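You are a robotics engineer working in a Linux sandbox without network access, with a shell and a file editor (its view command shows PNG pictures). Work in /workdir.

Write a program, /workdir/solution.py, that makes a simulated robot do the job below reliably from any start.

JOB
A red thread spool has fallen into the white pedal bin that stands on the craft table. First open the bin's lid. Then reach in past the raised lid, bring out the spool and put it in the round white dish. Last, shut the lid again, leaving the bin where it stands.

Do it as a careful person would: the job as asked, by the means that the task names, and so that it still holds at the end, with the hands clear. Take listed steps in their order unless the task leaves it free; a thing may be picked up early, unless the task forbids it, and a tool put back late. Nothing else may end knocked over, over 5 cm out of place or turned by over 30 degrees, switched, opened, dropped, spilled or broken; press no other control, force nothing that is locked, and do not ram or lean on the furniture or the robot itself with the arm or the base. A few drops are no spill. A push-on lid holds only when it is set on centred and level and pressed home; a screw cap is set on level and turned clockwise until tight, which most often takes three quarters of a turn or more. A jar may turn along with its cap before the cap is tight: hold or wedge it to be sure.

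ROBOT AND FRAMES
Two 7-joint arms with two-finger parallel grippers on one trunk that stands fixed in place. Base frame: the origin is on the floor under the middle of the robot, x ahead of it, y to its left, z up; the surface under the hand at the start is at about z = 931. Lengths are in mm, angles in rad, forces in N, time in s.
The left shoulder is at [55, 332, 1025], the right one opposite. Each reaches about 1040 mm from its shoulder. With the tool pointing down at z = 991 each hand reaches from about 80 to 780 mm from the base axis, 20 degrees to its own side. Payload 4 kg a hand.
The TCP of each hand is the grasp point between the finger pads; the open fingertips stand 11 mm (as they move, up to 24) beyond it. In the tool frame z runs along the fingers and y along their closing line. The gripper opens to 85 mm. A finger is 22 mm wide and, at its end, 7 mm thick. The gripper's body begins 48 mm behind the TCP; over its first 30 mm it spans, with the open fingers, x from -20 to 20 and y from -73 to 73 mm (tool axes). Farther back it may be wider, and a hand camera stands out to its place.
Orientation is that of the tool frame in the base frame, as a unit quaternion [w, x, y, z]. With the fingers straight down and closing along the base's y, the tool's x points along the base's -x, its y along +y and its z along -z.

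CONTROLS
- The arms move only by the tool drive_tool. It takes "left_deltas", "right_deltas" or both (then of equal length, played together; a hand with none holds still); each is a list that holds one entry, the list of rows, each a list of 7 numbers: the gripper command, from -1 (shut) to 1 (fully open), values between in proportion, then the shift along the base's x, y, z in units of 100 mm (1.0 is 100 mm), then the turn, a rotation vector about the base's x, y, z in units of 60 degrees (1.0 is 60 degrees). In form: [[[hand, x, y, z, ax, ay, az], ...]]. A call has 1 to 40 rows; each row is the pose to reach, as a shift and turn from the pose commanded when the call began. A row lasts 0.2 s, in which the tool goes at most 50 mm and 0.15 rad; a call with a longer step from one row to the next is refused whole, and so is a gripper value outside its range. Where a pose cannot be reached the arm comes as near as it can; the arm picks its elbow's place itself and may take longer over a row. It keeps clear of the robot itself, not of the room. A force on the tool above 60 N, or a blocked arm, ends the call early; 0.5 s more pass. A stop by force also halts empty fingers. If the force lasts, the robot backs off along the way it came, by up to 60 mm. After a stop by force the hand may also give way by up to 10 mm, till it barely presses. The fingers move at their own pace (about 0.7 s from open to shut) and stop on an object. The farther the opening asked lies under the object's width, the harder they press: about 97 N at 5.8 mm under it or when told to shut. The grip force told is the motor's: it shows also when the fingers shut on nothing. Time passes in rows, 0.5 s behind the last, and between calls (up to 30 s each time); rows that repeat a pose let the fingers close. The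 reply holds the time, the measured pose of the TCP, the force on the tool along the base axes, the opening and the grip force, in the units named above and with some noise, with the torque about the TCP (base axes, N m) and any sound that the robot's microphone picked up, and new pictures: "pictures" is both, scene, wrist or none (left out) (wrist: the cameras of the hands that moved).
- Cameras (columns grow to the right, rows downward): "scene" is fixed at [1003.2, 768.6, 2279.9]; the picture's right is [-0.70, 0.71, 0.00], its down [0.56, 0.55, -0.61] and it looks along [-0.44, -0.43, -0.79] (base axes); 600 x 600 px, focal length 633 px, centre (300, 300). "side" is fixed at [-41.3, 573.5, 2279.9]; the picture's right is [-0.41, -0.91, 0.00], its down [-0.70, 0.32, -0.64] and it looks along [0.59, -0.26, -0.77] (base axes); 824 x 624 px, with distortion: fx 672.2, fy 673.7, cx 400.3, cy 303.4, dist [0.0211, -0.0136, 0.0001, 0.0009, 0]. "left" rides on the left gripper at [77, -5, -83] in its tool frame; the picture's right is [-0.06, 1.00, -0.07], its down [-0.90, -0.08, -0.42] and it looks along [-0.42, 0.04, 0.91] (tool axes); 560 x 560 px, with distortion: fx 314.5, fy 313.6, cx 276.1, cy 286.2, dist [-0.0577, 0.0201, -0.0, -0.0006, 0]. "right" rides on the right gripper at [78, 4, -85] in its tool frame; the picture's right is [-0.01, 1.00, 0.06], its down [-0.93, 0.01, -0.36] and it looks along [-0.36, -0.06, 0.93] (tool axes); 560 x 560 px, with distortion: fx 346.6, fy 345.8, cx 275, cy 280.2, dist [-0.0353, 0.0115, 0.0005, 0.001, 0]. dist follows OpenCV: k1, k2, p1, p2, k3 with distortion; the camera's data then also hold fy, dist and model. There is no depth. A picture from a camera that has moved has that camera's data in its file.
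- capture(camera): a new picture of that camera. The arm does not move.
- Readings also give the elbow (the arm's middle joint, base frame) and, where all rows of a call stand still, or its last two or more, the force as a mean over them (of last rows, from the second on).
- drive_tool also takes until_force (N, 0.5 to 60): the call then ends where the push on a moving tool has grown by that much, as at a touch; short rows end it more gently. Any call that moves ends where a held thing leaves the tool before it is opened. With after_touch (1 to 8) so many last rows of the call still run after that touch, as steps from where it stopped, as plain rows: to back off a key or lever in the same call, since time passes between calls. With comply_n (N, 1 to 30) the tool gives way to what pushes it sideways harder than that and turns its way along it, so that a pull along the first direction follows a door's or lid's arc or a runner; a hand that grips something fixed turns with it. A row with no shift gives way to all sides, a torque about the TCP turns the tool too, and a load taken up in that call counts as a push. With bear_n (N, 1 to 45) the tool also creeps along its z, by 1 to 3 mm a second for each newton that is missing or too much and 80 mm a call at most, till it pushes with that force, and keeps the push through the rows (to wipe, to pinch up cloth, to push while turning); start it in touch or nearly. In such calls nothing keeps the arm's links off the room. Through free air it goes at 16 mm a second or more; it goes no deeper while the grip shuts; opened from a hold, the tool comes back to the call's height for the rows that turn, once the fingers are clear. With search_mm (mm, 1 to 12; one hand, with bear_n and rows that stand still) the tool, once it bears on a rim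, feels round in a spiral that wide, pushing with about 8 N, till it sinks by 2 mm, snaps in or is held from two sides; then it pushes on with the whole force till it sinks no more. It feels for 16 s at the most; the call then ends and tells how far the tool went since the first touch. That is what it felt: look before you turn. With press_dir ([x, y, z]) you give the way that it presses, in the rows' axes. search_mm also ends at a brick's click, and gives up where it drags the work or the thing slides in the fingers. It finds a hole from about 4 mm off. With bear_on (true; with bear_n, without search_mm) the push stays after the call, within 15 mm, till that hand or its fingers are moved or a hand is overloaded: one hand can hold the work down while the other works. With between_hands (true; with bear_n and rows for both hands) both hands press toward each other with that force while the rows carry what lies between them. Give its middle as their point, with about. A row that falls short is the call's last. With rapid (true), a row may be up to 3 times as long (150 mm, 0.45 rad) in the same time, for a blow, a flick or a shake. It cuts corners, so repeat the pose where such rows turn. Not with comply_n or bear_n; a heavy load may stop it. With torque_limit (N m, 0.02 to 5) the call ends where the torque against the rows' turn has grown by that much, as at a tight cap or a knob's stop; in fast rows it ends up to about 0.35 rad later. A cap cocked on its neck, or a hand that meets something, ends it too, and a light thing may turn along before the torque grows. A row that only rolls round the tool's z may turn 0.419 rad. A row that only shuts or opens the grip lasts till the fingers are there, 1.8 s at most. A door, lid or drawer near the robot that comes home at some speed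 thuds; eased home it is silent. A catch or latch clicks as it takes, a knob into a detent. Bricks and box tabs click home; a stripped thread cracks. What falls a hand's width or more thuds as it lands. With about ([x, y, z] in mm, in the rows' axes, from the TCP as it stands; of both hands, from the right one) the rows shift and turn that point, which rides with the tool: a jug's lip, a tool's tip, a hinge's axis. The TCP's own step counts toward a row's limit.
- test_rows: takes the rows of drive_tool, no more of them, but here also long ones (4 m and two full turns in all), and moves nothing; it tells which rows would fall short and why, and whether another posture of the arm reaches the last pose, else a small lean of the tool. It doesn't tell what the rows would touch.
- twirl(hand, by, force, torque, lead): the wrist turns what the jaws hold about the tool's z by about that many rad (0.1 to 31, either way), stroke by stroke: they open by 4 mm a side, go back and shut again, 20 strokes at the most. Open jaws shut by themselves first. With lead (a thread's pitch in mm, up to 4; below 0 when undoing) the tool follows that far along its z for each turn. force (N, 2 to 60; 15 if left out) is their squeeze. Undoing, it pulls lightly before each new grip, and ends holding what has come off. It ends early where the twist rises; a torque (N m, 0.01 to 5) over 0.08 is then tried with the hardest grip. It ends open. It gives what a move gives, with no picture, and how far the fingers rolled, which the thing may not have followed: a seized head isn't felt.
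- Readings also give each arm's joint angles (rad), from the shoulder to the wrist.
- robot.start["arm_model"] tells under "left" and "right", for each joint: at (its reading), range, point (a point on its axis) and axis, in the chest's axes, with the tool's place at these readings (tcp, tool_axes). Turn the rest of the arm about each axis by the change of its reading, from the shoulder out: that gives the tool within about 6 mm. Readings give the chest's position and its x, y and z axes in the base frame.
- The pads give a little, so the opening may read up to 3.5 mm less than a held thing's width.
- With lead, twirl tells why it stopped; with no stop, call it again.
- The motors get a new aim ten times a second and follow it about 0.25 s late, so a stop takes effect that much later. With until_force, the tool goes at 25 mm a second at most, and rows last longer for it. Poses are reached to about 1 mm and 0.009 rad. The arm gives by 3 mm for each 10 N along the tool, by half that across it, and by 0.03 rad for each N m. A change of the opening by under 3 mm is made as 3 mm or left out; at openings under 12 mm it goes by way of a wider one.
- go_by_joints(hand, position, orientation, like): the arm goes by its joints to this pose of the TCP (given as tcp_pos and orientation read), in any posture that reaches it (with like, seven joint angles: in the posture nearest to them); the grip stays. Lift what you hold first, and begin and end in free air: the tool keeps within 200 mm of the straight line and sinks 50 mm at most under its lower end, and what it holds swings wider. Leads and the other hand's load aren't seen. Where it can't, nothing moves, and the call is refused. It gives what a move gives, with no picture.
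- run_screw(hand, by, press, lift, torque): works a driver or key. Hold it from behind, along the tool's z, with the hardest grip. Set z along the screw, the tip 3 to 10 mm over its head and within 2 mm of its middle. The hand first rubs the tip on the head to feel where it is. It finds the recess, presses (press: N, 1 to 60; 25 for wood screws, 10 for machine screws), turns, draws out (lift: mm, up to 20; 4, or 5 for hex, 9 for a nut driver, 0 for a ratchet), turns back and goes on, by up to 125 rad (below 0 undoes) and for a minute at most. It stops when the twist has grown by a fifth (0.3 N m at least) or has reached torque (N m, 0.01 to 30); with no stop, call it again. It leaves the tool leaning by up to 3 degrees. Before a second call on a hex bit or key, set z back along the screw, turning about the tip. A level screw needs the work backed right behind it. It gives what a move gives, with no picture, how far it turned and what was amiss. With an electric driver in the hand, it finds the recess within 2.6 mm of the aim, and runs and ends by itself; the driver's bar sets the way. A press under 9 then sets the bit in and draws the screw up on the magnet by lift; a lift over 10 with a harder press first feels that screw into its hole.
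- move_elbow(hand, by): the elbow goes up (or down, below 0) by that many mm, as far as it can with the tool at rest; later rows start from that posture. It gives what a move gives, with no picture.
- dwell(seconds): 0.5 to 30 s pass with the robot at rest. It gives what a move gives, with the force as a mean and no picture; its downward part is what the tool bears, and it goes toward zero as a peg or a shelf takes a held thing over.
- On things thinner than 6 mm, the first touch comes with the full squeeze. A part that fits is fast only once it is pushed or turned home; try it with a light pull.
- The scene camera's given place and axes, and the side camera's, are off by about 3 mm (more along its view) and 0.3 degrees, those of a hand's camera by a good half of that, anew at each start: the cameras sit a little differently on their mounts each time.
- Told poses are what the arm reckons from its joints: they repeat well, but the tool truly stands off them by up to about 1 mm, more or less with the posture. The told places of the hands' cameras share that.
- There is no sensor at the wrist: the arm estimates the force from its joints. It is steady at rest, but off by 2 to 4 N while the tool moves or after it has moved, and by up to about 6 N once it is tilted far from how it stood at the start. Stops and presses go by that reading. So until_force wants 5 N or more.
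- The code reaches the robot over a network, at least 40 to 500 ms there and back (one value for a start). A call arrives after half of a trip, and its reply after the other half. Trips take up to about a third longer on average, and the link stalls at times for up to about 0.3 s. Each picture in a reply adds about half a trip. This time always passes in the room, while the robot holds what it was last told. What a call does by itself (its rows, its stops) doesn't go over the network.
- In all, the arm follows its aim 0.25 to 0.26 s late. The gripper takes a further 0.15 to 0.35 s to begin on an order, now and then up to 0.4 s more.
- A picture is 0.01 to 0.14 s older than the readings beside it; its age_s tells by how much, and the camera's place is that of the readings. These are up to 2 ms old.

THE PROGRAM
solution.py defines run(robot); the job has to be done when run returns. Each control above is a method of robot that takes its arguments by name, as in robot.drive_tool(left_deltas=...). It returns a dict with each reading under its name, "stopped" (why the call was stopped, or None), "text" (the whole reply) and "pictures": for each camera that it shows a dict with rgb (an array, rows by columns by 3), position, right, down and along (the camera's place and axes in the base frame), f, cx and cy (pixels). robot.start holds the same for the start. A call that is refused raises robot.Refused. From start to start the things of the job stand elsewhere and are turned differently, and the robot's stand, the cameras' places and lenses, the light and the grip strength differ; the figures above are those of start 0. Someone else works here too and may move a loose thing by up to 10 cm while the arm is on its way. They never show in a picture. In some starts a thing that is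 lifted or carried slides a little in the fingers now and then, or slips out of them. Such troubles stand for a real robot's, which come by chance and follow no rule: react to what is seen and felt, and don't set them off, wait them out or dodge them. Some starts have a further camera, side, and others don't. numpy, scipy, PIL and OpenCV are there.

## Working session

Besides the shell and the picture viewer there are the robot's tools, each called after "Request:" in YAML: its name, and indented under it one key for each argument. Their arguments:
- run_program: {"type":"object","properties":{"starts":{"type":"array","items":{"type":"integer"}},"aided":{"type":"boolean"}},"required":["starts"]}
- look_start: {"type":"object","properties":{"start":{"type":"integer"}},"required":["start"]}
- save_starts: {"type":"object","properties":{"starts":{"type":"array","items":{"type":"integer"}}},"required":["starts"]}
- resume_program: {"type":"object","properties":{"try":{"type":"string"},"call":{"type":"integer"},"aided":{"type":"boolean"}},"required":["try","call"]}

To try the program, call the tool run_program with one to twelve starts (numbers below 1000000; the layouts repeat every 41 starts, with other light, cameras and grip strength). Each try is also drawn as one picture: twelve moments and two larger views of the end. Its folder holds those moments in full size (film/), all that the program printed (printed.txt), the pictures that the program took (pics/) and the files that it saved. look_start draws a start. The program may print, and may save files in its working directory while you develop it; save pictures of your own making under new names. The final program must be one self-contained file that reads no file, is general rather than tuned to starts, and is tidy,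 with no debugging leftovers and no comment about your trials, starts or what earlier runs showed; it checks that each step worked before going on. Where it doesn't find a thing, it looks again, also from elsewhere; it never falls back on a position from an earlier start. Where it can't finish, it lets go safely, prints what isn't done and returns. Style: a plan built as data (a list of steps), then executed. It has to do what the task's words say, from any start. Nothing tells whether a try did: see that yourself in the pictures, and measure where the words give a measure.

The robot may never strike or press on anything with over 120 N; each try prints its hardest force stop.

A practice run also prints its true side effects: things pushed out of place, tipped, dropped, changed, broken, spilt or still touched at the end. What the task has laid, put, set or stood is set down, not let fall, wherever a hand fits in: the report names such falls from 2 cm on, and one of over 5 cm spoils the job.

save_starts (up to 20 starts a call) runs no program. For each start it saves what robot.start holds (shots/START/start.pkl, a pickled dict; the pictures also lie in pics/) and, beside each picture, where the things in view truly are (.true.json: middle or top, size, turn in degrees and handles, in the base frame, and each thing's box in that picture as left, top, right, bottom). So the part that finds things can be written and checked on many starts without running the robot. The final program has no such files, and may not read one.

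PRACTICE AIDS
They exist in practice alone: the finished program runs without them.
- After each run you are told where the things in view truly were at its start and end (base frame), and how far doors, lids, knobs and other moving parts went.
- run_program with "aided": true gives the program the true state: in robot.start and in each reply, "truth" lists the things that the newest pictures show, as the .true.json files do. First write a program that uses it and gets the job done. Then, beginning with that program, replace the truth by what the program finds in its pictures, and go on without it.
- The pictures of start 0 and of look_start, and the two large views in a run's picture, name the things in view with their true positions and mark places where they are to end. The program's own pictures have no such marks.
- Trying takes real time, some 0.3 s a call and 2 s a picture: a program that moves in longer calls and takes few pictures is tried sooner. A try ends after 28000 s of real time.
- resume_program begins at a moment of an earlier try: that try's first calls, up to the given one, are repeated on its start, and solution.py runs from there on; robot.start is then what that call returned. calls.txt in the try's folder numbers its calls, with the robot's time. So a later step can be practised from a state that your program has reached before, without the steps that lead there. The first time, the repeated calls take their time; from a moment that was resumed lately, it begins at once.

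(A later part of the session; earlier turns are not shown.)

Request:
run_program:
  starts: [0,1,2,3,5,9,13,14,18,22,24,26]
  aided: true

```text
start 0: the program ran to its end; ended at 159 s after 68 calls; force stops 0; side effects: none; picture: runs/023_start0/film.png
truly, at the start (base frame, mm): pedal bin lid middle [526.0, 542.0, 1329.0], turned to -0.0 degrees (shut 0.0, open 94.0); white sorting dish middle [932.0, 132.0, 950.0], turned -119.0 degrees; hello stamp middle [600.0, -401.0, 944.0], turned -96.0 degrees; brown powdered gift tag middle [613.0, -464.0, 931.0], turned -91.0 degrees; thanks stamp middle [664.0, -394.0, 944.0], turned -89.0 degrees; grey powdered gift tag middle [615.0, -518.0, 931.0], turned -95.0 degrees; pedal bin middle [527.0, 543.0, 1120.0], turned -31.0 degrees; pedal middle [440.0, 399.0, 973.0], turned to 0.0 degrees (shut 0.0, open 6.0); black ink pad lid middle [765.0, -386.0, 947.0], turned -104.0 degrees; black ink pad middle [765.0, -386.0, 940.0], turned -104.0 degrees
truly, at the end (base frame, mm): pedal bin lid middle [526.0, 542.0, 1329.0], turned to -0.0 degrees (shut 0.0, open 94.0); thread spool middle [937.0, 156.0, 950.0], turned -106.0 degrees; white sorting dish middle [930.0, 133.0, 950.0], turned -119.0 degrees; pedal bin middle [526.0, 543.0, 1120.0], turned -31.0 degrees; pedal middle [440.0, 398.0, 973.0], turned to 0.0 degrees (shut 0.0, open 6.0)
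truly, parts that move: pedal bin lid turns from 0 (shut) to 94 (open) degrees: -0 at the start, -0 to 94 on the way, -0 at the end; pedal turns from 0 (shut) to 6 (open) degrees: 0 at the start, 0 to 0.3 on the way, 0 at the end
held [-0.47 -0.   34.6 ] 27.5 bin [-0.36  0.56]
dish moved [-2.  1.  0.]

start 1: the program ran to its end; ended at 162 s after 77 calls; force stops 0; side effects: none; picture: runs/023_start1/film.png
truly, at the start (base frame, mm): pedal bin lid middle [624.0, 270.0, 1217.0], turned to -0.0 degrees (shut 0.0, open 94.0); white sorting dish middle [945.0, 64.0, 866.0], turned -95.0 degrees; pedal middle [493.0, 173.0, 886.0], turned to 0.0 degrees (shut 0.0, open 6.0); pedal bin middle [625.0, 271.0, 1023.0], turned -53.0 degrees
truly, at the end (base frame, mm): pedal bin lid middle [624.0, 270.0, 1217.0], turned to -0.0 degrees (shut 0.0, open 94.0); thread spool middle [945.0, 62.0, 867.0], turned -78.0 degrees; white sorting dish middle [947.0, 64.0, 866.0], turned -95.0 degrees; pedal bin middle [625.0, 271.0, 1023.0], turned -53.0 degrees; pedal middle [493.0, 173.0, 886.0], turned to 0.0 degrees (shut 0.0, open 6.0)
truly, parts that move: pedal bin lid turns from 0 (shut) to 94 (open) degrees: -0 at the start, -0 to 94 on the way, -0 at the end; pedal turns from 0 (shut) to 6 (open) degrees: 0 at the start, 0 to 0.9 on the way, 0 at the end
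held [-0.04 -0.   20.95] 27.9 bin [-0.11 -0.35]
dish moved [2. 0. 0.]

start 2: the program ran to its end; ended at 153 s after 68 calls; force stops 0; side effects: none; picture: runs/023_start2/film.png
truly, at the start (base frame, mm): pedal bin lid middle [602.0, 436.0, 1234.0], turned to -0.0 degrees (shut 0.0, open 94.0); white sorting dish middle [863.0, 218.0, 891.0], turned 19.0 degrees; pedal middle [577.0, 288.0, 912.0], turned to -0.0 degrees (shut 0.0, open 6.0); pedal bin middle [602.0, 437.0, 1045.0], turned -9.0 degrees; hello stamp middle [734.0, -409.0, 886.0], turned -90.0 degrees
truly, at the end (base frame, mm): pedal bin lid middle [602.0, 436.0, 1234.0], turned to -0.0 degrees (shut 0.0, open 94.0); thread spool middle [868.0, 217.0, 898.0], turned -90.0 degrees; white sorting dish middle [863.0, 218.0, 891.0], turned 19.0 degrees; pedal middle [577.0, 288.0, 912.0], turned to -0.0 degrees (shut 0.0, open 6.0); pedal bin middle [602.0, 437.0, 1045.0], turned -9.0 degrees
truly, parts that move: pedal bin lid turns from 0 (shut) to 94 (open) degrees: -0 at the start, -0 to 94 on the way, -0 at the end; pedal turns from 0 (shut) to 6 (open) degrees: -0 at the start, -0 to -0 on the way, -0 at the end
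held [ 0.25  0.   22.27] 24.5 bin [ 0.44 -0.31]
dish moved [0. 0. 0.]

start 3: the program ran to its end; ended at 190 s after 69 calls; force stops 0; side effects: none; picture: runs/023_start3/film.png
truly, at the start (base frame, mm): pedal bin lid middle [654.0, -133.0, 1155.0], turned to -0.0 degrees (shut 0.0, open 94.0); white sorting dish middle [746.0, -447.0, 814.0], turned 8.0 degrees; pedal middle [531.0, -218.0, 835.0], turned to 0.0 degrees (shut 0.0, open 6.0); pedal bin middle [654.0, -133.0, 967.0], turned -56.0 degrees
truly, at the end (base frame, mm): pedal bin lid middle [654.0, -133.0, 1155.0], turned to -0.0 degrees (shut 0.0, open 94.0); thread spool middle [746.0, -447.0, 821.0], turned -143.0 degrees; white sorting dish middle [746.0, -447.0, 814.0], turned 8.0 degrees; pedal middle [531.0, -218.0, 835.0], turned to 0.0 degrees (shut 0.0, open 6.0); pedal bin middle [654.0, -133.0, 967.0], turned -56.0 degrees
truly, parts that move: pedal bin lid turns from 0 (shut) to 94 (open) degrees: -0 at the start, -0 to 94 on the way, -0 at the end; pedal turns from 0 (shut) to 6 (open) degrees: 0 at the start, 0 to 0.9 on the way, 0 at the end
held [-0.51 -0.   22.1 ] 23.9 bin [0.73 0.57]
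dish moved [0. 0. 0.]

start 5: the program ran to its end; ended at 162 s after 64 calls; force stops 0; side effects: none; picture: runs/023_start5/film.png
truly, at the start (base frame, mm): pedal bin lid middle [601.0, 301.0, 1096.0], turned to -0.0 degrees (shut 0.0, open 94.0); white sorting dish middle [888.0, 149.0, 799.0], turned -41.0 degrees; pedal bin middle [602.0, 301.0, 931.0], turned -43.0 degrees; pedal middle [505.0, 198.0, 815.0], turned to -0.0 degrees (shut 0.0, open 6.0)
truly, at the end (base frame, mm): pedal bin lid middle [601.0, 301.0, 1096.0], turned to -0.0 degrees (shut 0.0, open 94.0); thread spool middle [899.0, 147.0, 806.0], turned -112.0 degrees; white sorting dish middle [888.0, 149.0, 799.0], turned -41.0 degrees; pedal middle [505.0, 198.0, 815.0], turned to -0.0 degrees (shut 0.0, open 6.0); pedal bin middle [602.0, 301.0, 931.0], turned -43.0 degrees
truly, parts that move: pedal bin lid turns from 0 (shut) to 94 (open) degrees: -0 at the start, -0 to 91.5 on the way, -0 at the end; pedal turns from 0 (shut) to 6 (open) degrees: -0 at the start, -0 to -0 on the way, -0 at the end
held [-0.65  0.   21.52] 25.6 bin [0.22 0.99]
dish moved [0. 0. 0.]

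start 9: the program ran to its end; ended at 162 s after 65 calls; force stops 0; side effects: none; picture: runs/023_start9/film.png
truly, at the start (base frame, mm): pedal bin lid middle [666.0, -236.0, 1102.0], turned to -0.0 degrees (shut 0.0, open 94.0); white sorting dish middle [707.0, -560.0, 805.0], turned 104.0 degrees; pedal middle [529.0, -230.0, 822.0], turned to -0.0 degrees (shut 0.0, open 6.0); pedal bin middle [667.0, -236.0, 937.0], turned -93.0 degrees
truly, at the end (base frame, mm): pedal bin lid middle [666.0, -236.0, 1102.0], turned to -0.0 degrees (shut 0.0, open 94.0); thread spool middle [698.0, -557.0, 812.0], turned -174.0 degrees; white sorting dish middle [707.0, -559.0, 805.0], turned 104.0 degrees; pedal middle [529.0, -230.0, 822.0], turned to -0.0 degrees (shut 0.0, open 6.0); pedal bin middle [667.0, -236.0, 937.0], turned -93.0 degrees
truly, parts that move: pedal bin lid turns from 0 (shut) to 94 (open) degrees: -0 at the start, -0 to 91.3 on the way, -0 at the end; pedal turns from 0 (shut) to 6 (open) degrees: -0 at the start, -0 to -0 on the way, -0 at the end
held [ 1.35  0.   21.54] 24.0 bin [0.12 0.24]
dish moved [0. 1. 0.]

start 13: the program ran to its end; ended at 220 s after 97 calls; force stops 0; side effects: none; picture: runs/023_start13/film.png
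truly, at the start (base frame, mm): pedal bin lid middle [437.0, 692.0, 1378.0], turned to -0.0 degrees (shut 0.0, open 94.0); white sorting dish middle [752.0, 497.0, 1017.0], turned 123.0 degrees; pedal middle [334.0, 577.0, 1038.0], turned to -0.0 degrees (shut 0.0, open 6.0); pedal bin middle [438.0, 693.0, 1178.0], turned -42.0 degrees; hello stamp middle [637.0, -224.0, 1010.0], turned -88.0 degrees; brown powdered gift tag middle [658.0, -283.0, 997.0], turned -83.0 degrees; grey powdered gift tag middle [669.0, -336.0, 997.0], turned -87.0 degrees; thanks stamp middle [699.0, -207.0, 1010.0], turned -81.0 degrees
truly, at the end (base frame, mm): pedal bin lid middle [440.0, 694.0, 1378.0], turned to -0.0 degrees (shut 0.0, open 94.0); thread spool middle [762.0, 501.0, 1025.0], turned -132.0 degrees; white sorting dish middle [753.0, 497.0, 1017.0], turned 123.0 degrees; pedal bin middle [441.0, 694.0, 1178.0], turned -42.0 degrees; pedal middle [336.0, 578.0, 1038.0], turned to -0.0 degrees (shut 0.0, open 6.0)
truly, parts that move: pedal bin lid turns from 0 (shut) to 94 (open) degrees: -0 at the start, -0 to 94 on the way, -0 at the end; pedal turns from 0 (shut) to 6 (open) degrees: -0 at the start, -0 to -0 on the way, -0 at the end
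held [-0.03  0.   35.16] 29.1 bin [-32.11 -30.17]
dish moved [1. 0. 0.]

start 14: the program ran to its end; ended at 170 s after 66 calls; force stops 0; side effects: none; picture: runs/023_start14/film.png
truly, at the start (base frame, mm): pedal bin lid middle [690.0, -234.0, 1110.0], turned to -0.0 degrees (shut 0.0, open 94.0); white sorting dish middle [771.0, -545.0, 801.0], turned -148.0 degrees; pedal middle [557.0, -265.0, 819.0], turned to -0.0 degrees (shut 0.0, open 6.0); pedal bin middle [691.0, -234.0, 939.0], turned -77.0 degrees
truly, at the end (base frame, mm): pedal bin lid middle [690.0, -234.0, 1110.0], turned to -0.0 degrees (shut 0.0, open 94.0); thread spool middle [771.0, -546.0, 809.0], turned -162.0 degrees; white sorting dish middle [771.0, -545.0, 801.0], turned -148.0 degrees; pedal middle [557.0, -265.0, 819.0], turned to -0.0 degrees (shut 0.0, open 6.0); pedal bin middle [691.0, -234.0, 939.0], turned -77.0 degrees
truly, parts that move: pedal bin lid turns from 0 (shut) to 94 (open) degrees: -0 at the start, -0 to 91.2 on the way, -0 at the end; pedal turns from 0 (shut) to 6 (open) degrees: -0 at the start, -0 to -0 on the way, -0 at the end
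held [ 0.78 -0.   21.79] 25.2 bin [0.41 0.36]
dish moved [0. 0. 0.]

start 18: the program ran to its end; ended at 156 s after 70 calls; force stops 0; side effects: bin lid is still touched; picture: runs/023_start18/film.png
truly, at the start (base frame, mm): pedal bin lid middle [711.0, -112.0, 1222.0], turned to -0.0 degrees (shut 0.0, open 94.0); white sorting dish middle [844.0, -397.0, 873.0], turned -133.0 degrees; pedal middle [586.0, -191.0, 895.0], turned to 0.0 degrees (shut 0.0, open 6.0); pedal bin middle [712.0, -112.0, 1029.0], turned -58.0 degrees
truly, at the end (base frame, mm): pedal bin lid middle [685.0, -95.0, 1222.0], turned to -0.0 degrees (shut 0.0, open 94.0); thread spool middle [844.0, -397.0, 880.0], turned -140.0 degrees; white sorting dish middle [845.0, -397.0, 873.0], turned -133.0 degrees; pedal bin middle [686.0, -94.0, 1029.0], turned -56.0 degrees; pedal middle [563.0, -178.0, 895.0], turned to 0.0 degrees (shut 0.0, open 6.0)
truly, parts that move: pedal bin lid turns from 0 (shut) to 94 (open) degrees: -0 at the start, -0 to 94 on the way, -0 at the end; pedal turns from 0 (shut) to 6 (open) degrees: 0 at the start, 0 to 0.4 on the way, 0 at the end
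held [ 0.39  0.   25.47] 25.2 bin [0.17 0.77]
dish moved [1. 0. 0.]

start 22: the program ran to its end; ended at 229 s after 93 calls; force stops 0; side effects: none; picture: runs/023_start22/film.png
truly, at the start (base frame, mm): pedal bin lid middle [698.0, -200.0, 1302.0], turned to -0.0 degrees (shut 0.0, open 94.0); white sorting dish middle [704.0, -761.0, 925.0], turned -105.0 degrees; pedal middle [548.0, -183.0, 949.0], turned to 0.0 degrees (shut 0.0, open 6.0); pedal bin middle [699.0, -200.0, 1094.0], turned -96.0 degrees
truly, at the end (base frame, mm): pedal bin lid middle [698.0, -207.0, 1302.0], turned to -0.0 degrees (shut 0.0, open 94.0); thread spool middle [705.0, -763.0, 933.0], turned 155.0 degrees; white sorting dish middle [704.0, -761.0, 925.0], turned -105.0 degrees; pedal bin middle [699.0, -207.0, 1094.0], turned -95.0 degrees; pedal middle [548.0, -195.0, 949.0], turned to 0.0 degrees (shut 0.0, open 6.0)
truly, parts that move: pedal bin lid turns from 0 (shut) to 94 (open) degrees: -0 at the start, -0 to 94 on the way, -0 at the end; pedal turns from 0 (shut) to 6 (open) degrees: 0 at the start, 0 to 0.4 on the way, 0 at the end
held [-0.76  0.   35.79] 26.2 bin [-92.74 -19.19]
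dish moved [0. 0. 0.]

start 24: the program ran to its end; ended at 250 s after 103 calls; force stops 0; side effects: none; picture: runs/023_start24/film.png
truly, at the start (base frame, mm): pedal bin lid middle [525.0, 640.0, 1363.0], turned to -0.0 degrees (shut 0.0, open 94.0); white sorting dish middle [917.0, 242.0, 991.0], turned 158.0 degrees; hello stamp middle [552.0, -296.0, 985.0], turned -97.0 degrees; brown powdered gift tag middle [564.0, -358.0, 972.0], turned -92.0 degrees; grey powdered gift tag middle [565.0, -412.0, 972.0], turned -96.0 degrees; thanks stamp middle [616.0, -290.0, 985.0], turned -90.0 degrees; pedal middle [427.0, 508.0, 1014.0], turned to -0.0 degrees (shut 0.0, open 6.0); pedal bin middle [526.0, 641.0, 1157.0], turned -37.0 degrees; watercolour card middle [704.0, -395.0, 972.0], turned -94.0 degrees; black ink pad lid middle [717.0, -285.0, 989.0], turned -105.0 degrees; black ink pad middle [717.0, -285.0, 982.0], turned -105.0 degrees; heat tool switch middle [644.0, -605.0, 1019.0], turned to -12.0 degrees (shut -12.0, open 12.0); embossing heat tool middle [665.0, -605.0, 996.0], turned 176.0 degrees
truly, at the end (base frame, mm): pedal bin lid middle [528.0, 640.0, 1363.0], turned to -0.0 degrees (shut 0.0, open 94.0); thread spool middle [907.0, 246.0, 991.0], turned 81.0 degrees; white sorting dish middle [917.0, 242.0, 991.0], turned 158.0 degrees; pedal bin middle [529.0, 641.0, 1157.0], turned -35.0 degrees; pedal middle [435.0, 504.0, 1014.0], turned to -0.0 degrees (shut 0.0, open 6.0)
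truly, parts that move: pedal bin lid turns from 0 (shut) to 94 (open) degrees: -0 at the start, -0 to 94 on the way, -0 at the end; pedal turns from 0 (shut) to 6 (open) degrees: -0 at the start, -0 to -0 on the way, -0 at the end; heat tool switch turns from -12 (shut) to 12 (open) degrees: -12 at the start, -12 to -12 on the way, -12 at the end
held [ 2.16  0.   33.96] 27.6 bin [-90.56 -59.2 ]
dish moved [0. 0. 0.]

start 26: the program ran to its end; ended at 179 s after 68 calls; force stops 0; side effects: none; picture: runs/023_start26/film.png
truly, at the start (base frame, mm): pedal bin lid middle [531.0, 562.0, 1396.0], turned to -0.0 degrees (shut 0.0, open 94.0); white sorting dish middle [930.0, 149.0, 1029.0], turned -140.0 degrees; hello stamp middle [546.0, -388.0, 1021.0], turned -98.0 degrees; brown powdered gift tag middle [557.0, -451.0, 1008.0], turned -93.0 degrees; thanks stamp middle [611.0, -383.0, 1021.0], turned -91.0 degrees; grey powdered gift tag middle [557.0, -507.0, 1008.0], turned -97.0 degrees; black ink pad lid middle [714.0, -380.0, 1025.0], turned -106.0 degrees; black ink pad middle [714.0, -380.0, 1018.0], turned -106.0 degrees; pedal middle [447.0, 440.0, 1049.0], turned to -0.0 degrees (shut 0.0, open 6.0); watercolour card middle [699.0, -491.0, 1008.0], turned -95.0 degrees; pedal bin middle [532.0, 563.0, 1192.0], turned -34.0 degrees; clear piercing ruler middle [721.0, -181.0, 1012.0], turned -169.0 degrees; foam-taped card layer middle [721.0, -170.0, 1009.0], turned -98.0 degrees
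truly, at the end (base frame, mm): pedal bin lid middle [631.0, 677.0, 1505.0], turned to 94.0 degrees (shut 0.0, open 94.0); thread spool middle [933.0, 159.0, 1030.0], turned -100.0 degrees; white sorting dish middle [944.0, 146.0, 1029.0], turned -140.0 degrees; pedal bin middle [537.0, 561.0, 1192.0], turned -39.0 degrees; pedal middle [443.0, 446.0, 1049.0], turned to -0.0 degrees (shut 0.0, open 6.0); black fine-liner pen middle [685.0, 778.0, 1013.0], turned -70.0 degrees; fine-liner cap middle [742.0, 798.0, 1013.0], turned -70.0 degrees; oblong card blank middle [711.0, 850.0, 1008.0], turned -91.0 degrees; yellow ink pad middle [966.0, 507.0, 1019.0], turned -94.0 degrees; pink card strip middle [874.0, 837.0, 1008.0], turned -54.0 degrees; yellow ink pad lid middle [973.0, 665.0, 1015.0], turned -27.0 degrees; brown craft sheet middle [871.0, 252.0, 1009.0], turned 84.0 degrees
truly, parts that move: pedal bin lid turns from 0 (shut) to 94 (open) degrees: -0 at the start, -0 to 94 on the way, 94 at the end; pedal turns from 0 (shut) to 6 (open) degrees: -0 at the start, -0 to -0 on the way, -0 at the end
held [-0.23 -0.   38.3 ] 31.5 bin [-98.9 -51.2]
FAILED restore_bin Failed('stopped in row 6 (left hand): the arm was blocked; the commanded pose is now the measured one')
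dish moved [14. -3.  0.]
```

```bash
cd /workdir; tail -22 runs/023_start18/log.txt; echo; tail -32 runs/023_start26/log.txt; echo; grep -h REFUSED runs/023_*/log.txt | cut -c50-; grep -h "heard\|stopped" runs/023_*/log.txt | cut -c1-260
```

```text
51 capture left lid
52 capture scene lid
--- restore_bin
53 drive r 1 t 128.7 [ 650. -340. 1107.] F [0.0, -2.3, 0.0] w 72.2 q [ 0.18  0.19  0.05  1.8   0.7   0.44 -0.92]  
54 go_by r  t 133.2 [ 748. -276. 1294.] F [-0.2, -1.8, 1.6] w 72.2 q [0.4  0.34 0.01 1.34 1.24 0.81 0.26]  
go_by_joints REFUSED it found no way there; nothing moved [0.86 0.66 0.   0.83 1.73 1.11 1.53]
55 go_by r  t 134.9 [ 766. -204. 1329.] F [1.3, -0.4, 2.2] w 72.2 q [ 0.5   0.42 -0.01  1.21  1.36  0.89  0.58]  
56 go_by r  t 136.8 [ 769. -128. 1365.] F [1.3, -1.7, 1.9] w 72.2 q [0.63 0.5  0.   1.09 1.5  0.96 0.89]  
57 go_by r  t 138.4 [ 757.  -50. 1401.] F [4.2, -0.6, 2.7] w 72.2 q [0.76 0.58 0.02 0.96 1.6  1.03 1.22]  
58 go_by r  t 140.1 [ 726.   27. 1435.] F [0.1, -1.7, 1.5] w 72.2 q [0.89 0.67 0.07 0.82 1.69 1.1  1.53]  
59 go_by r  t 141.5 [ 737.   49. 1381.] F [2.2, -0.2, 1.3] w 72.2 q [0.9  0.75 0.04 0.82 1.71 1.15 1.73]  
60 capture right standoff
61 capture left standoff
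62 capture scene standoff
63 drive r 7 t 144.4 [ 784.   35. 1390.] F [2.1, -1.4, 3.1] w 72.2 q [0.82 0.83 0.03 0.63 1.66 1.07 1.83]  
64 drive r 28 t 150.5 [ 614.  -52. 1268.] F [1.5, -3.0, 0.6] w 72.2 q [ 0.93  0.55 -0.09  1.35  1.59  1.52 -0.19]  
65 drive r 13 t 153.7 [ 609.  -55. 1253.] F [-0.2, -5.5, 3.2] w 71.8 q [ 0.93  0.53 -0.09  1.45  1.62  1.5  -0.36]  
66 drive r 7 t 155.7 [ 564.  -31. 1252.] F [1.1, -1.6, 0.0] w 72.5 q [ 1.02  0.53 -0.11  1.46  1.58  1.6  -0.36]  
67 capture right lid
68 capture left lid
69 capture scene lid
--- shut_lid
40 drive l 2 t 102.6 [ 435.  513. 1128.] F [-0.4, -0.7, 0.6] w 48.3 q [-0.49  0.24 -0.05  1.32  0.02  1.57 -0.02]  
41 drive l 9 t 105.0 [ 435.  513. 1096.] F [-0.1, 0.7, 0.1] w 48.3 q [-0.49  0.24 -0.05  1.42  0.02  1.46 -0.02]  
42 drive l 1 t 106.4 [ 435.  513. 1096.] F [-0.5, -0.2, 2.7] w 31.5 q [-0.5   0.24 -0.05  1.42  0.01  1.47 -0.01]  
43 drive l 8 t 108.6 [ 434.  513. 1138.] F [0.4, 0.6, -0.9] w 31.5 q [-0.49  0.24 -0.04  1.29  0.01  1.6  -0.01]  
44 drive l 9 t 114.1 [ 424.  508. 1233.] F [-0.5, 0.1, -1.3] w 31.5 q [-0.48  0.24 -0.04  0.98  0.01  1.89 -0.01]  
45 drive l 20 t 124.4 [ 433.  512. 1466.] F [-3.0, 1.0, -1.6] w 31.5 q [-0.47  0.   -0.01  0.68 -0.    1.69 -0.  ]  
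--- fetch_spool
46 go_by l  t 126.2 [ 568.  456. 1455.] F [-3.4, 2.5, -1.0] w 31.5 q [-0.36  0.11 -0.1   0.76 -0.04  1.39  0.03]  
47 go_by l  t 128.8 [ 771.  179. 1216.] F [-1.3, 1.0, -2.7] w 31.5 q [ 0.14  0.44 -0.02  1.11 -0.15  0.74  0.15]  
48 capture left dish
49 capture scene dish
50 go_by l  t 131.5 [ 887.  158. 1135.] F [-1.9, 1.4, -2.1] w 31.5 q [ 0.21  0.87  0.02  0.51 -0.02  1.    0.01]  
51 capture left overdish
52 drive l 12 t 134.7 [ 904.  154. 1080.] F [-1.7, 0.9, -1.6] w 31.5 q [ 0.21  0.92  0.02  0.59 -0.02  0.87  0.01]  
53 drive l 15 t 138.3 [ 904.  154. 1060.] F [-2.4, 0.6, 0.9] w 31.5 q [ 0.21  0.91  0.02  0.67 -0.02  0.79  0.01]  
54 drive l 1 t 139.6 [ 904.  154. 1058.] F [-1.9, 2.0, -1.8] w 48.3 q [ 0.21  0.92  0.02  0.65 -0.02  0.81  0.01]  
55 drive l 12 t 142.6 [ 887.  158. 1146.] F [-1.9, -0.3, -2.0] w 48.3 q [ 0.21  0.89  0.02  0.43 -0.02  1.06  0.01]  
--- put_spool
56 go_by l  t 145.1 [ 770.  180. 1217.] F [-0.9, 0.6, -2.2] w 48.3 q [ 0.13  0.44 -0.04  1.09 -0.14  0.76  0.14]  
57 capture left dish
58 capture scene dish
--- measure_dish
59 drive l 1 t 146.3 [ 771.  180. 1216.] F [-1.1, 0.5, -2.3] w 48.3 q [ 0.13  0.44 -0.04  1.09 -0.14  0.76  0.14]  
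60 go_by l  t 150.2 [ 464.  504. 1460.] F [-3.1, 1.4, -0.4] w 48.3 q [-0.28  0.02  0.14  0.72 -0.02  1.61  0.02]  
61 go_by l  t 151.4 [ 433.  512. 1466.] F [-2.0, 0.7, -0.4] w 48.3 q [-0.3   0.    0.16  0.69 -0.01  1.69  0.01]  
62 drive l 21 t 162.2 [ 424.  507. 1233.] F [0.5, 0.6, 0.8] w 48.3 q [-0.34  0.23  0.18  0.99 -0.05  1.88  0.04]  
63 capture left hover
64 capture right x
65 drive l 24 t 168.1 [ 468.  509. 1126.] F [-1.1, -0.5, 0.6] w 48.3 q [-0.15  0.2   0.4   1.4  -0.15  1.4  -1.76]  
66 drive l 1 t 169.5 [ 468.  509. 1126.] F [-1.0, -0.4, 0.6] w 85.3 q [-0.15  0.2   0.4   1.4  -0.15  1.4  -1.76]  
67 drive l 34 t 176.9 [ 585.  570. 1132.] F [-2.0, -0.4, 0.8] w 85.3 q [-0.28  0.55  0.4   0.88 -0.29  1.58 -1.73]  
68 drive l 6 t 178.5 [ 574.  564. 1126.] F [-0.1, -0.2, 0.3] w 85.3 q [-0.27  0.52  0.4   0.95 -0.28  1.56 -1.72] stopped in row 6 (left hand): the arm was blocked; the commanded pose is now the measured one 
ng moved [-1.55  0.39  0.01  0.73 -1.15  1.43 -1.4 ]
ng moved [0.86 0.66 0.   0.83 1.73 1.11 1.53]
ng moved [-0.41  0.61  0.    0.7  -1.64  1.17 -1.82]
ng moved [-1.36  0.55  0.    0.58 -1.55  1.47 -2.  ]
45 drive l 15 t 124.1 [911. 137. 990.] F [1.5, -3.4, 0.8] w 27.3 q [ 0.21  1.03 -0.04  0.6   0.04  0.82 -0.  ] stopped in row 12 (left hand): the force on the tool changed by as much as was asked; the commanded pose now lies on the row's line, as far along as 
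65 drive l 7 t 158.8 [ 337.  548. 1349.] F [2.6, -5.2, -1.5] w 52.8 q [-1.5  -0.19  0.18  2.02 -1.48  1.67  0.22]  ['heard: thud']
53 drive l 15 t 124.1 [930.  59. 887.] F [-1.3, 1.6, -2.9] w 27.9 q [ 0.49  1.3   0.1   0.43  0.64  0.8  -1.04] stopped in row 15 (left hand): the force on the tool changed by as much as was asked; the commanded pose now lies on the row's line, as far along as
74 drive l 7 t 161.3 [ 451.  328. 1236.] F [-1.7, 1.7, -1.1] w 52.8 q [-0.87  0.07  0.04  2.22 -1.51  1.64  0.67]  ['heard: thud']
56 drive l 15 t 134.2 [ 743.  494. 1061.] F [0.6, 1.0, 2.4] w 29.1 q [-0.24  0.78 -0.02  0.7   0.02  1.35 -0.01] stopped in row 12 (left hand): the force on the tool changed by as much as was asked; the commanded pose now lies on the row's line, as far along a
93 drive l 7 t 219.4 [ 284.  750. 1417.] F [3.2, 0.8, 3.8] w 83.8 q [-1.78  0.17  0.01  1.42 -1.52  1.65 -0.02]  ['heard: thud']
45 drive r 15 t 125.4 [ 768. -544.  830.] F [1.4, -0.5, 1.4] w 25.2 q [-0.3   1.17 -0.    0.56  0.    1.27  0.  ] stopped in row 12 (right hand): the force on the tool changed by as much as was asked; the commanded pose now lies on the row's line, as far along
44 drive r 15 t 118.4 [ 836. -396.  907.] F [-0.3, 0.1, 2.4] w 25.2 q [-0.09  1.03 -0.02  0.67  0.02  1.09  0.  ] stopped in row 12 (right hand): the force on the tool changed by as much as was asked; the commanded pose now lies on the row's line, as far along
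45 drive l 15 t 112.6 [854. 219. 921.] F [-1.0, -0.1, -0.2] w 24.5 q [ 0.14  1.04 -0.    0.63  0.    1.05  0.01] stopped in row 12 (left hand): the force on the tool changed by as much as was asked; the commanded pose now lies on the row's line, as far along a
53 drive r 15 t 140.8 [ 694. -754.  973.] F [0.0, 1.9, 0.6] w 26.2 q [-0.6   0.95 -0.04  0.65  0.03  1.19 -0.01] stopped in row 10 (right hand): the force on the tool changed by as much as was asked; the commanded pose now lies on the row's line, as far along 
89 drive r 7 t 228.7 [ 604. -349. 1331.] F [-0.3, -5.7, -0.1] w 72.4 q [-0.63  0.37  0.01  1.44 -1.53  1.6   0.19]  ['heard: thud']
63 drive l 15 t 159.7 [ 896.  244. 1028.] F [-0.7, 1.5, 1.7] w 27.6 q [ 0.1   0.96 -0.01  0.58  0.01  0.97  0.  ] stopped in row 13 (left hand): the force on the tool changed by as much as was asked; the commanded pose now lies on the row's line, as far along 
99 drive l 7 t 248.8 [ 353.  698. 1386.] F [1.8, 0.9, 1.4] w 60.5 q [-1.62  0.2  -0.    1.51 -1.52  1.69  0.08]  ['heard: thud']
68 drive l 6 t 178.5 [ 574.  564. 1126.] F [-0.1, -0.2, 0.3] w 85.3 q [-0.27  0.52  0.4   0.95 -0.28  1.56 -1.72] stopped in row 6 (left hand): the arm was blocked; the commanded pose is now the measured one 
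46 drive r 15 t 141.0 [ 746. -447.  843.] F [-1.2, 0.6, 2.1] w 23.9 q [-0.17  1.1   0.    0.67  0.    1.33 -0.  ] stopped in row 12 (right hand): the force on the tool changed by as much as was asked; the commanded pose now lies on the row's line, as far along
43 drive l 15 t 122.6 [880. 150. 829.] F [0.2, -1.0, 2.1] w 25.6 q [ 0.21  1.18 -0.02  0.65  0.02  0.82 -0.01] stopped in row 15 (left hand): the force on the tool changed by as much as was asked; the commanded pose now lies on the row's line, as far along as 
44 drive r 15 t 120.8 [ 705. -558.  838.] F [-0.6, -0.3, 0.0] w 24.0 q [-0.35  1.01 -0.02  0.9   0.02  1.13 -0.01] stopped in row 10 (right hand): the force on the tool changed by as much as was asked; the commanded pose now lies on the row's line, as far alon
```

View /workdir/runs/023_start18/film.png

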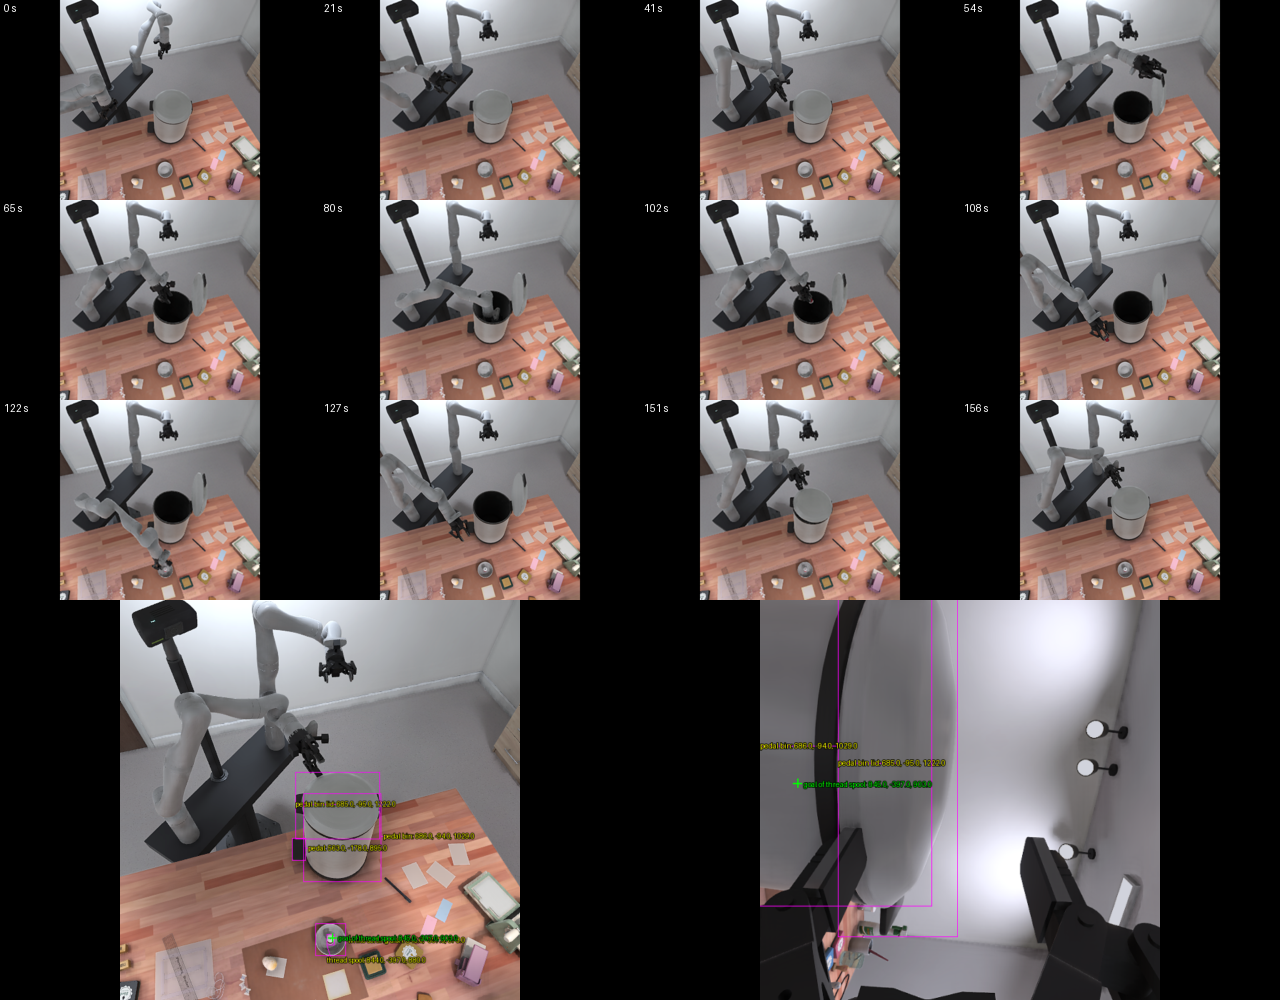

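```bash
cd /workdir && grep -h -B1 "move_" runs/023_*/log.txt runs/022_*/log.txt | grep -v "^--" | sed 's/ F .* q / q /' | cut -c1-120 | head -30; for s in 0 1 2 3 5 9 13 14 18 22 24 26; do python3 - <<E
import re
m=0
for l in open('runs/023_start$s/log.txt'):
    g=re.search(r' q \[(.*?)\]',l)
    if g:
        q=[float(x) for x in g.group(1).split()]
        import math
        v=abs(420*math.sin(q[1])*math.sin(q[2]))
        if v>m: m=v;best=l[:14]
print($s,round(m),best)
E
done
```

```text
35 drive l 11 t 84.5 [601. 331. 957.] q [ 0.    0.71 -0.1   1.12  0.16  1.43  0.57]  
36 move_ l  t 85.4 [601. 331. 958.] q [ 0.    0.71 -0.09  1.12  0.16  1.44  0.57]  
46 drive l 35 t 114.6 [ 499.  617. 1098.] q [-0.89  0.42 -0.55  1.23  0.29  1.36  2.57]  
47 move_ l  t 116.0 [ 499.  617. 1098.] q [-0.76  0.39 -0.31  1.24  0.18  1.34  2.65]  
32 drive l 30 t 91.7 [670. 257. 917.] q [ 0.25  0.69  0.43  1.39 -0.62  0.98 -1.93]  
33 move_ l  t 93.0 [670. 257. 917.] q [ 0.1   0.67  0.16  1.38 -0.42  0.91 -2.07]  
34 drive l 10 t 99.8 [ 395.  467. 1098.] q [-0.55  0.17 -0.19  1.51  0.03  1.53 -0.04]  
35 move_ l  t 100.7 [ 395.  467. 1098.] q [-0.55  0.17 -0.19  1.51  0.03  1.53 -0.04]  
0 23 17 drive l 23 
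1 40 53 drive l 15 
2 74 64 drive l 20 
3 35 18 drive r 5 t
5 45 61 drive l 7 t
9 41 61 drive r 18 
13 81 71 drive l 17 
14 41 3 go_by r  t 2
18 55 18 drive r 5 t
22 94 67 drive r 27 
24 90 46 drive l 35 
26 85 67 drive l 34 
```

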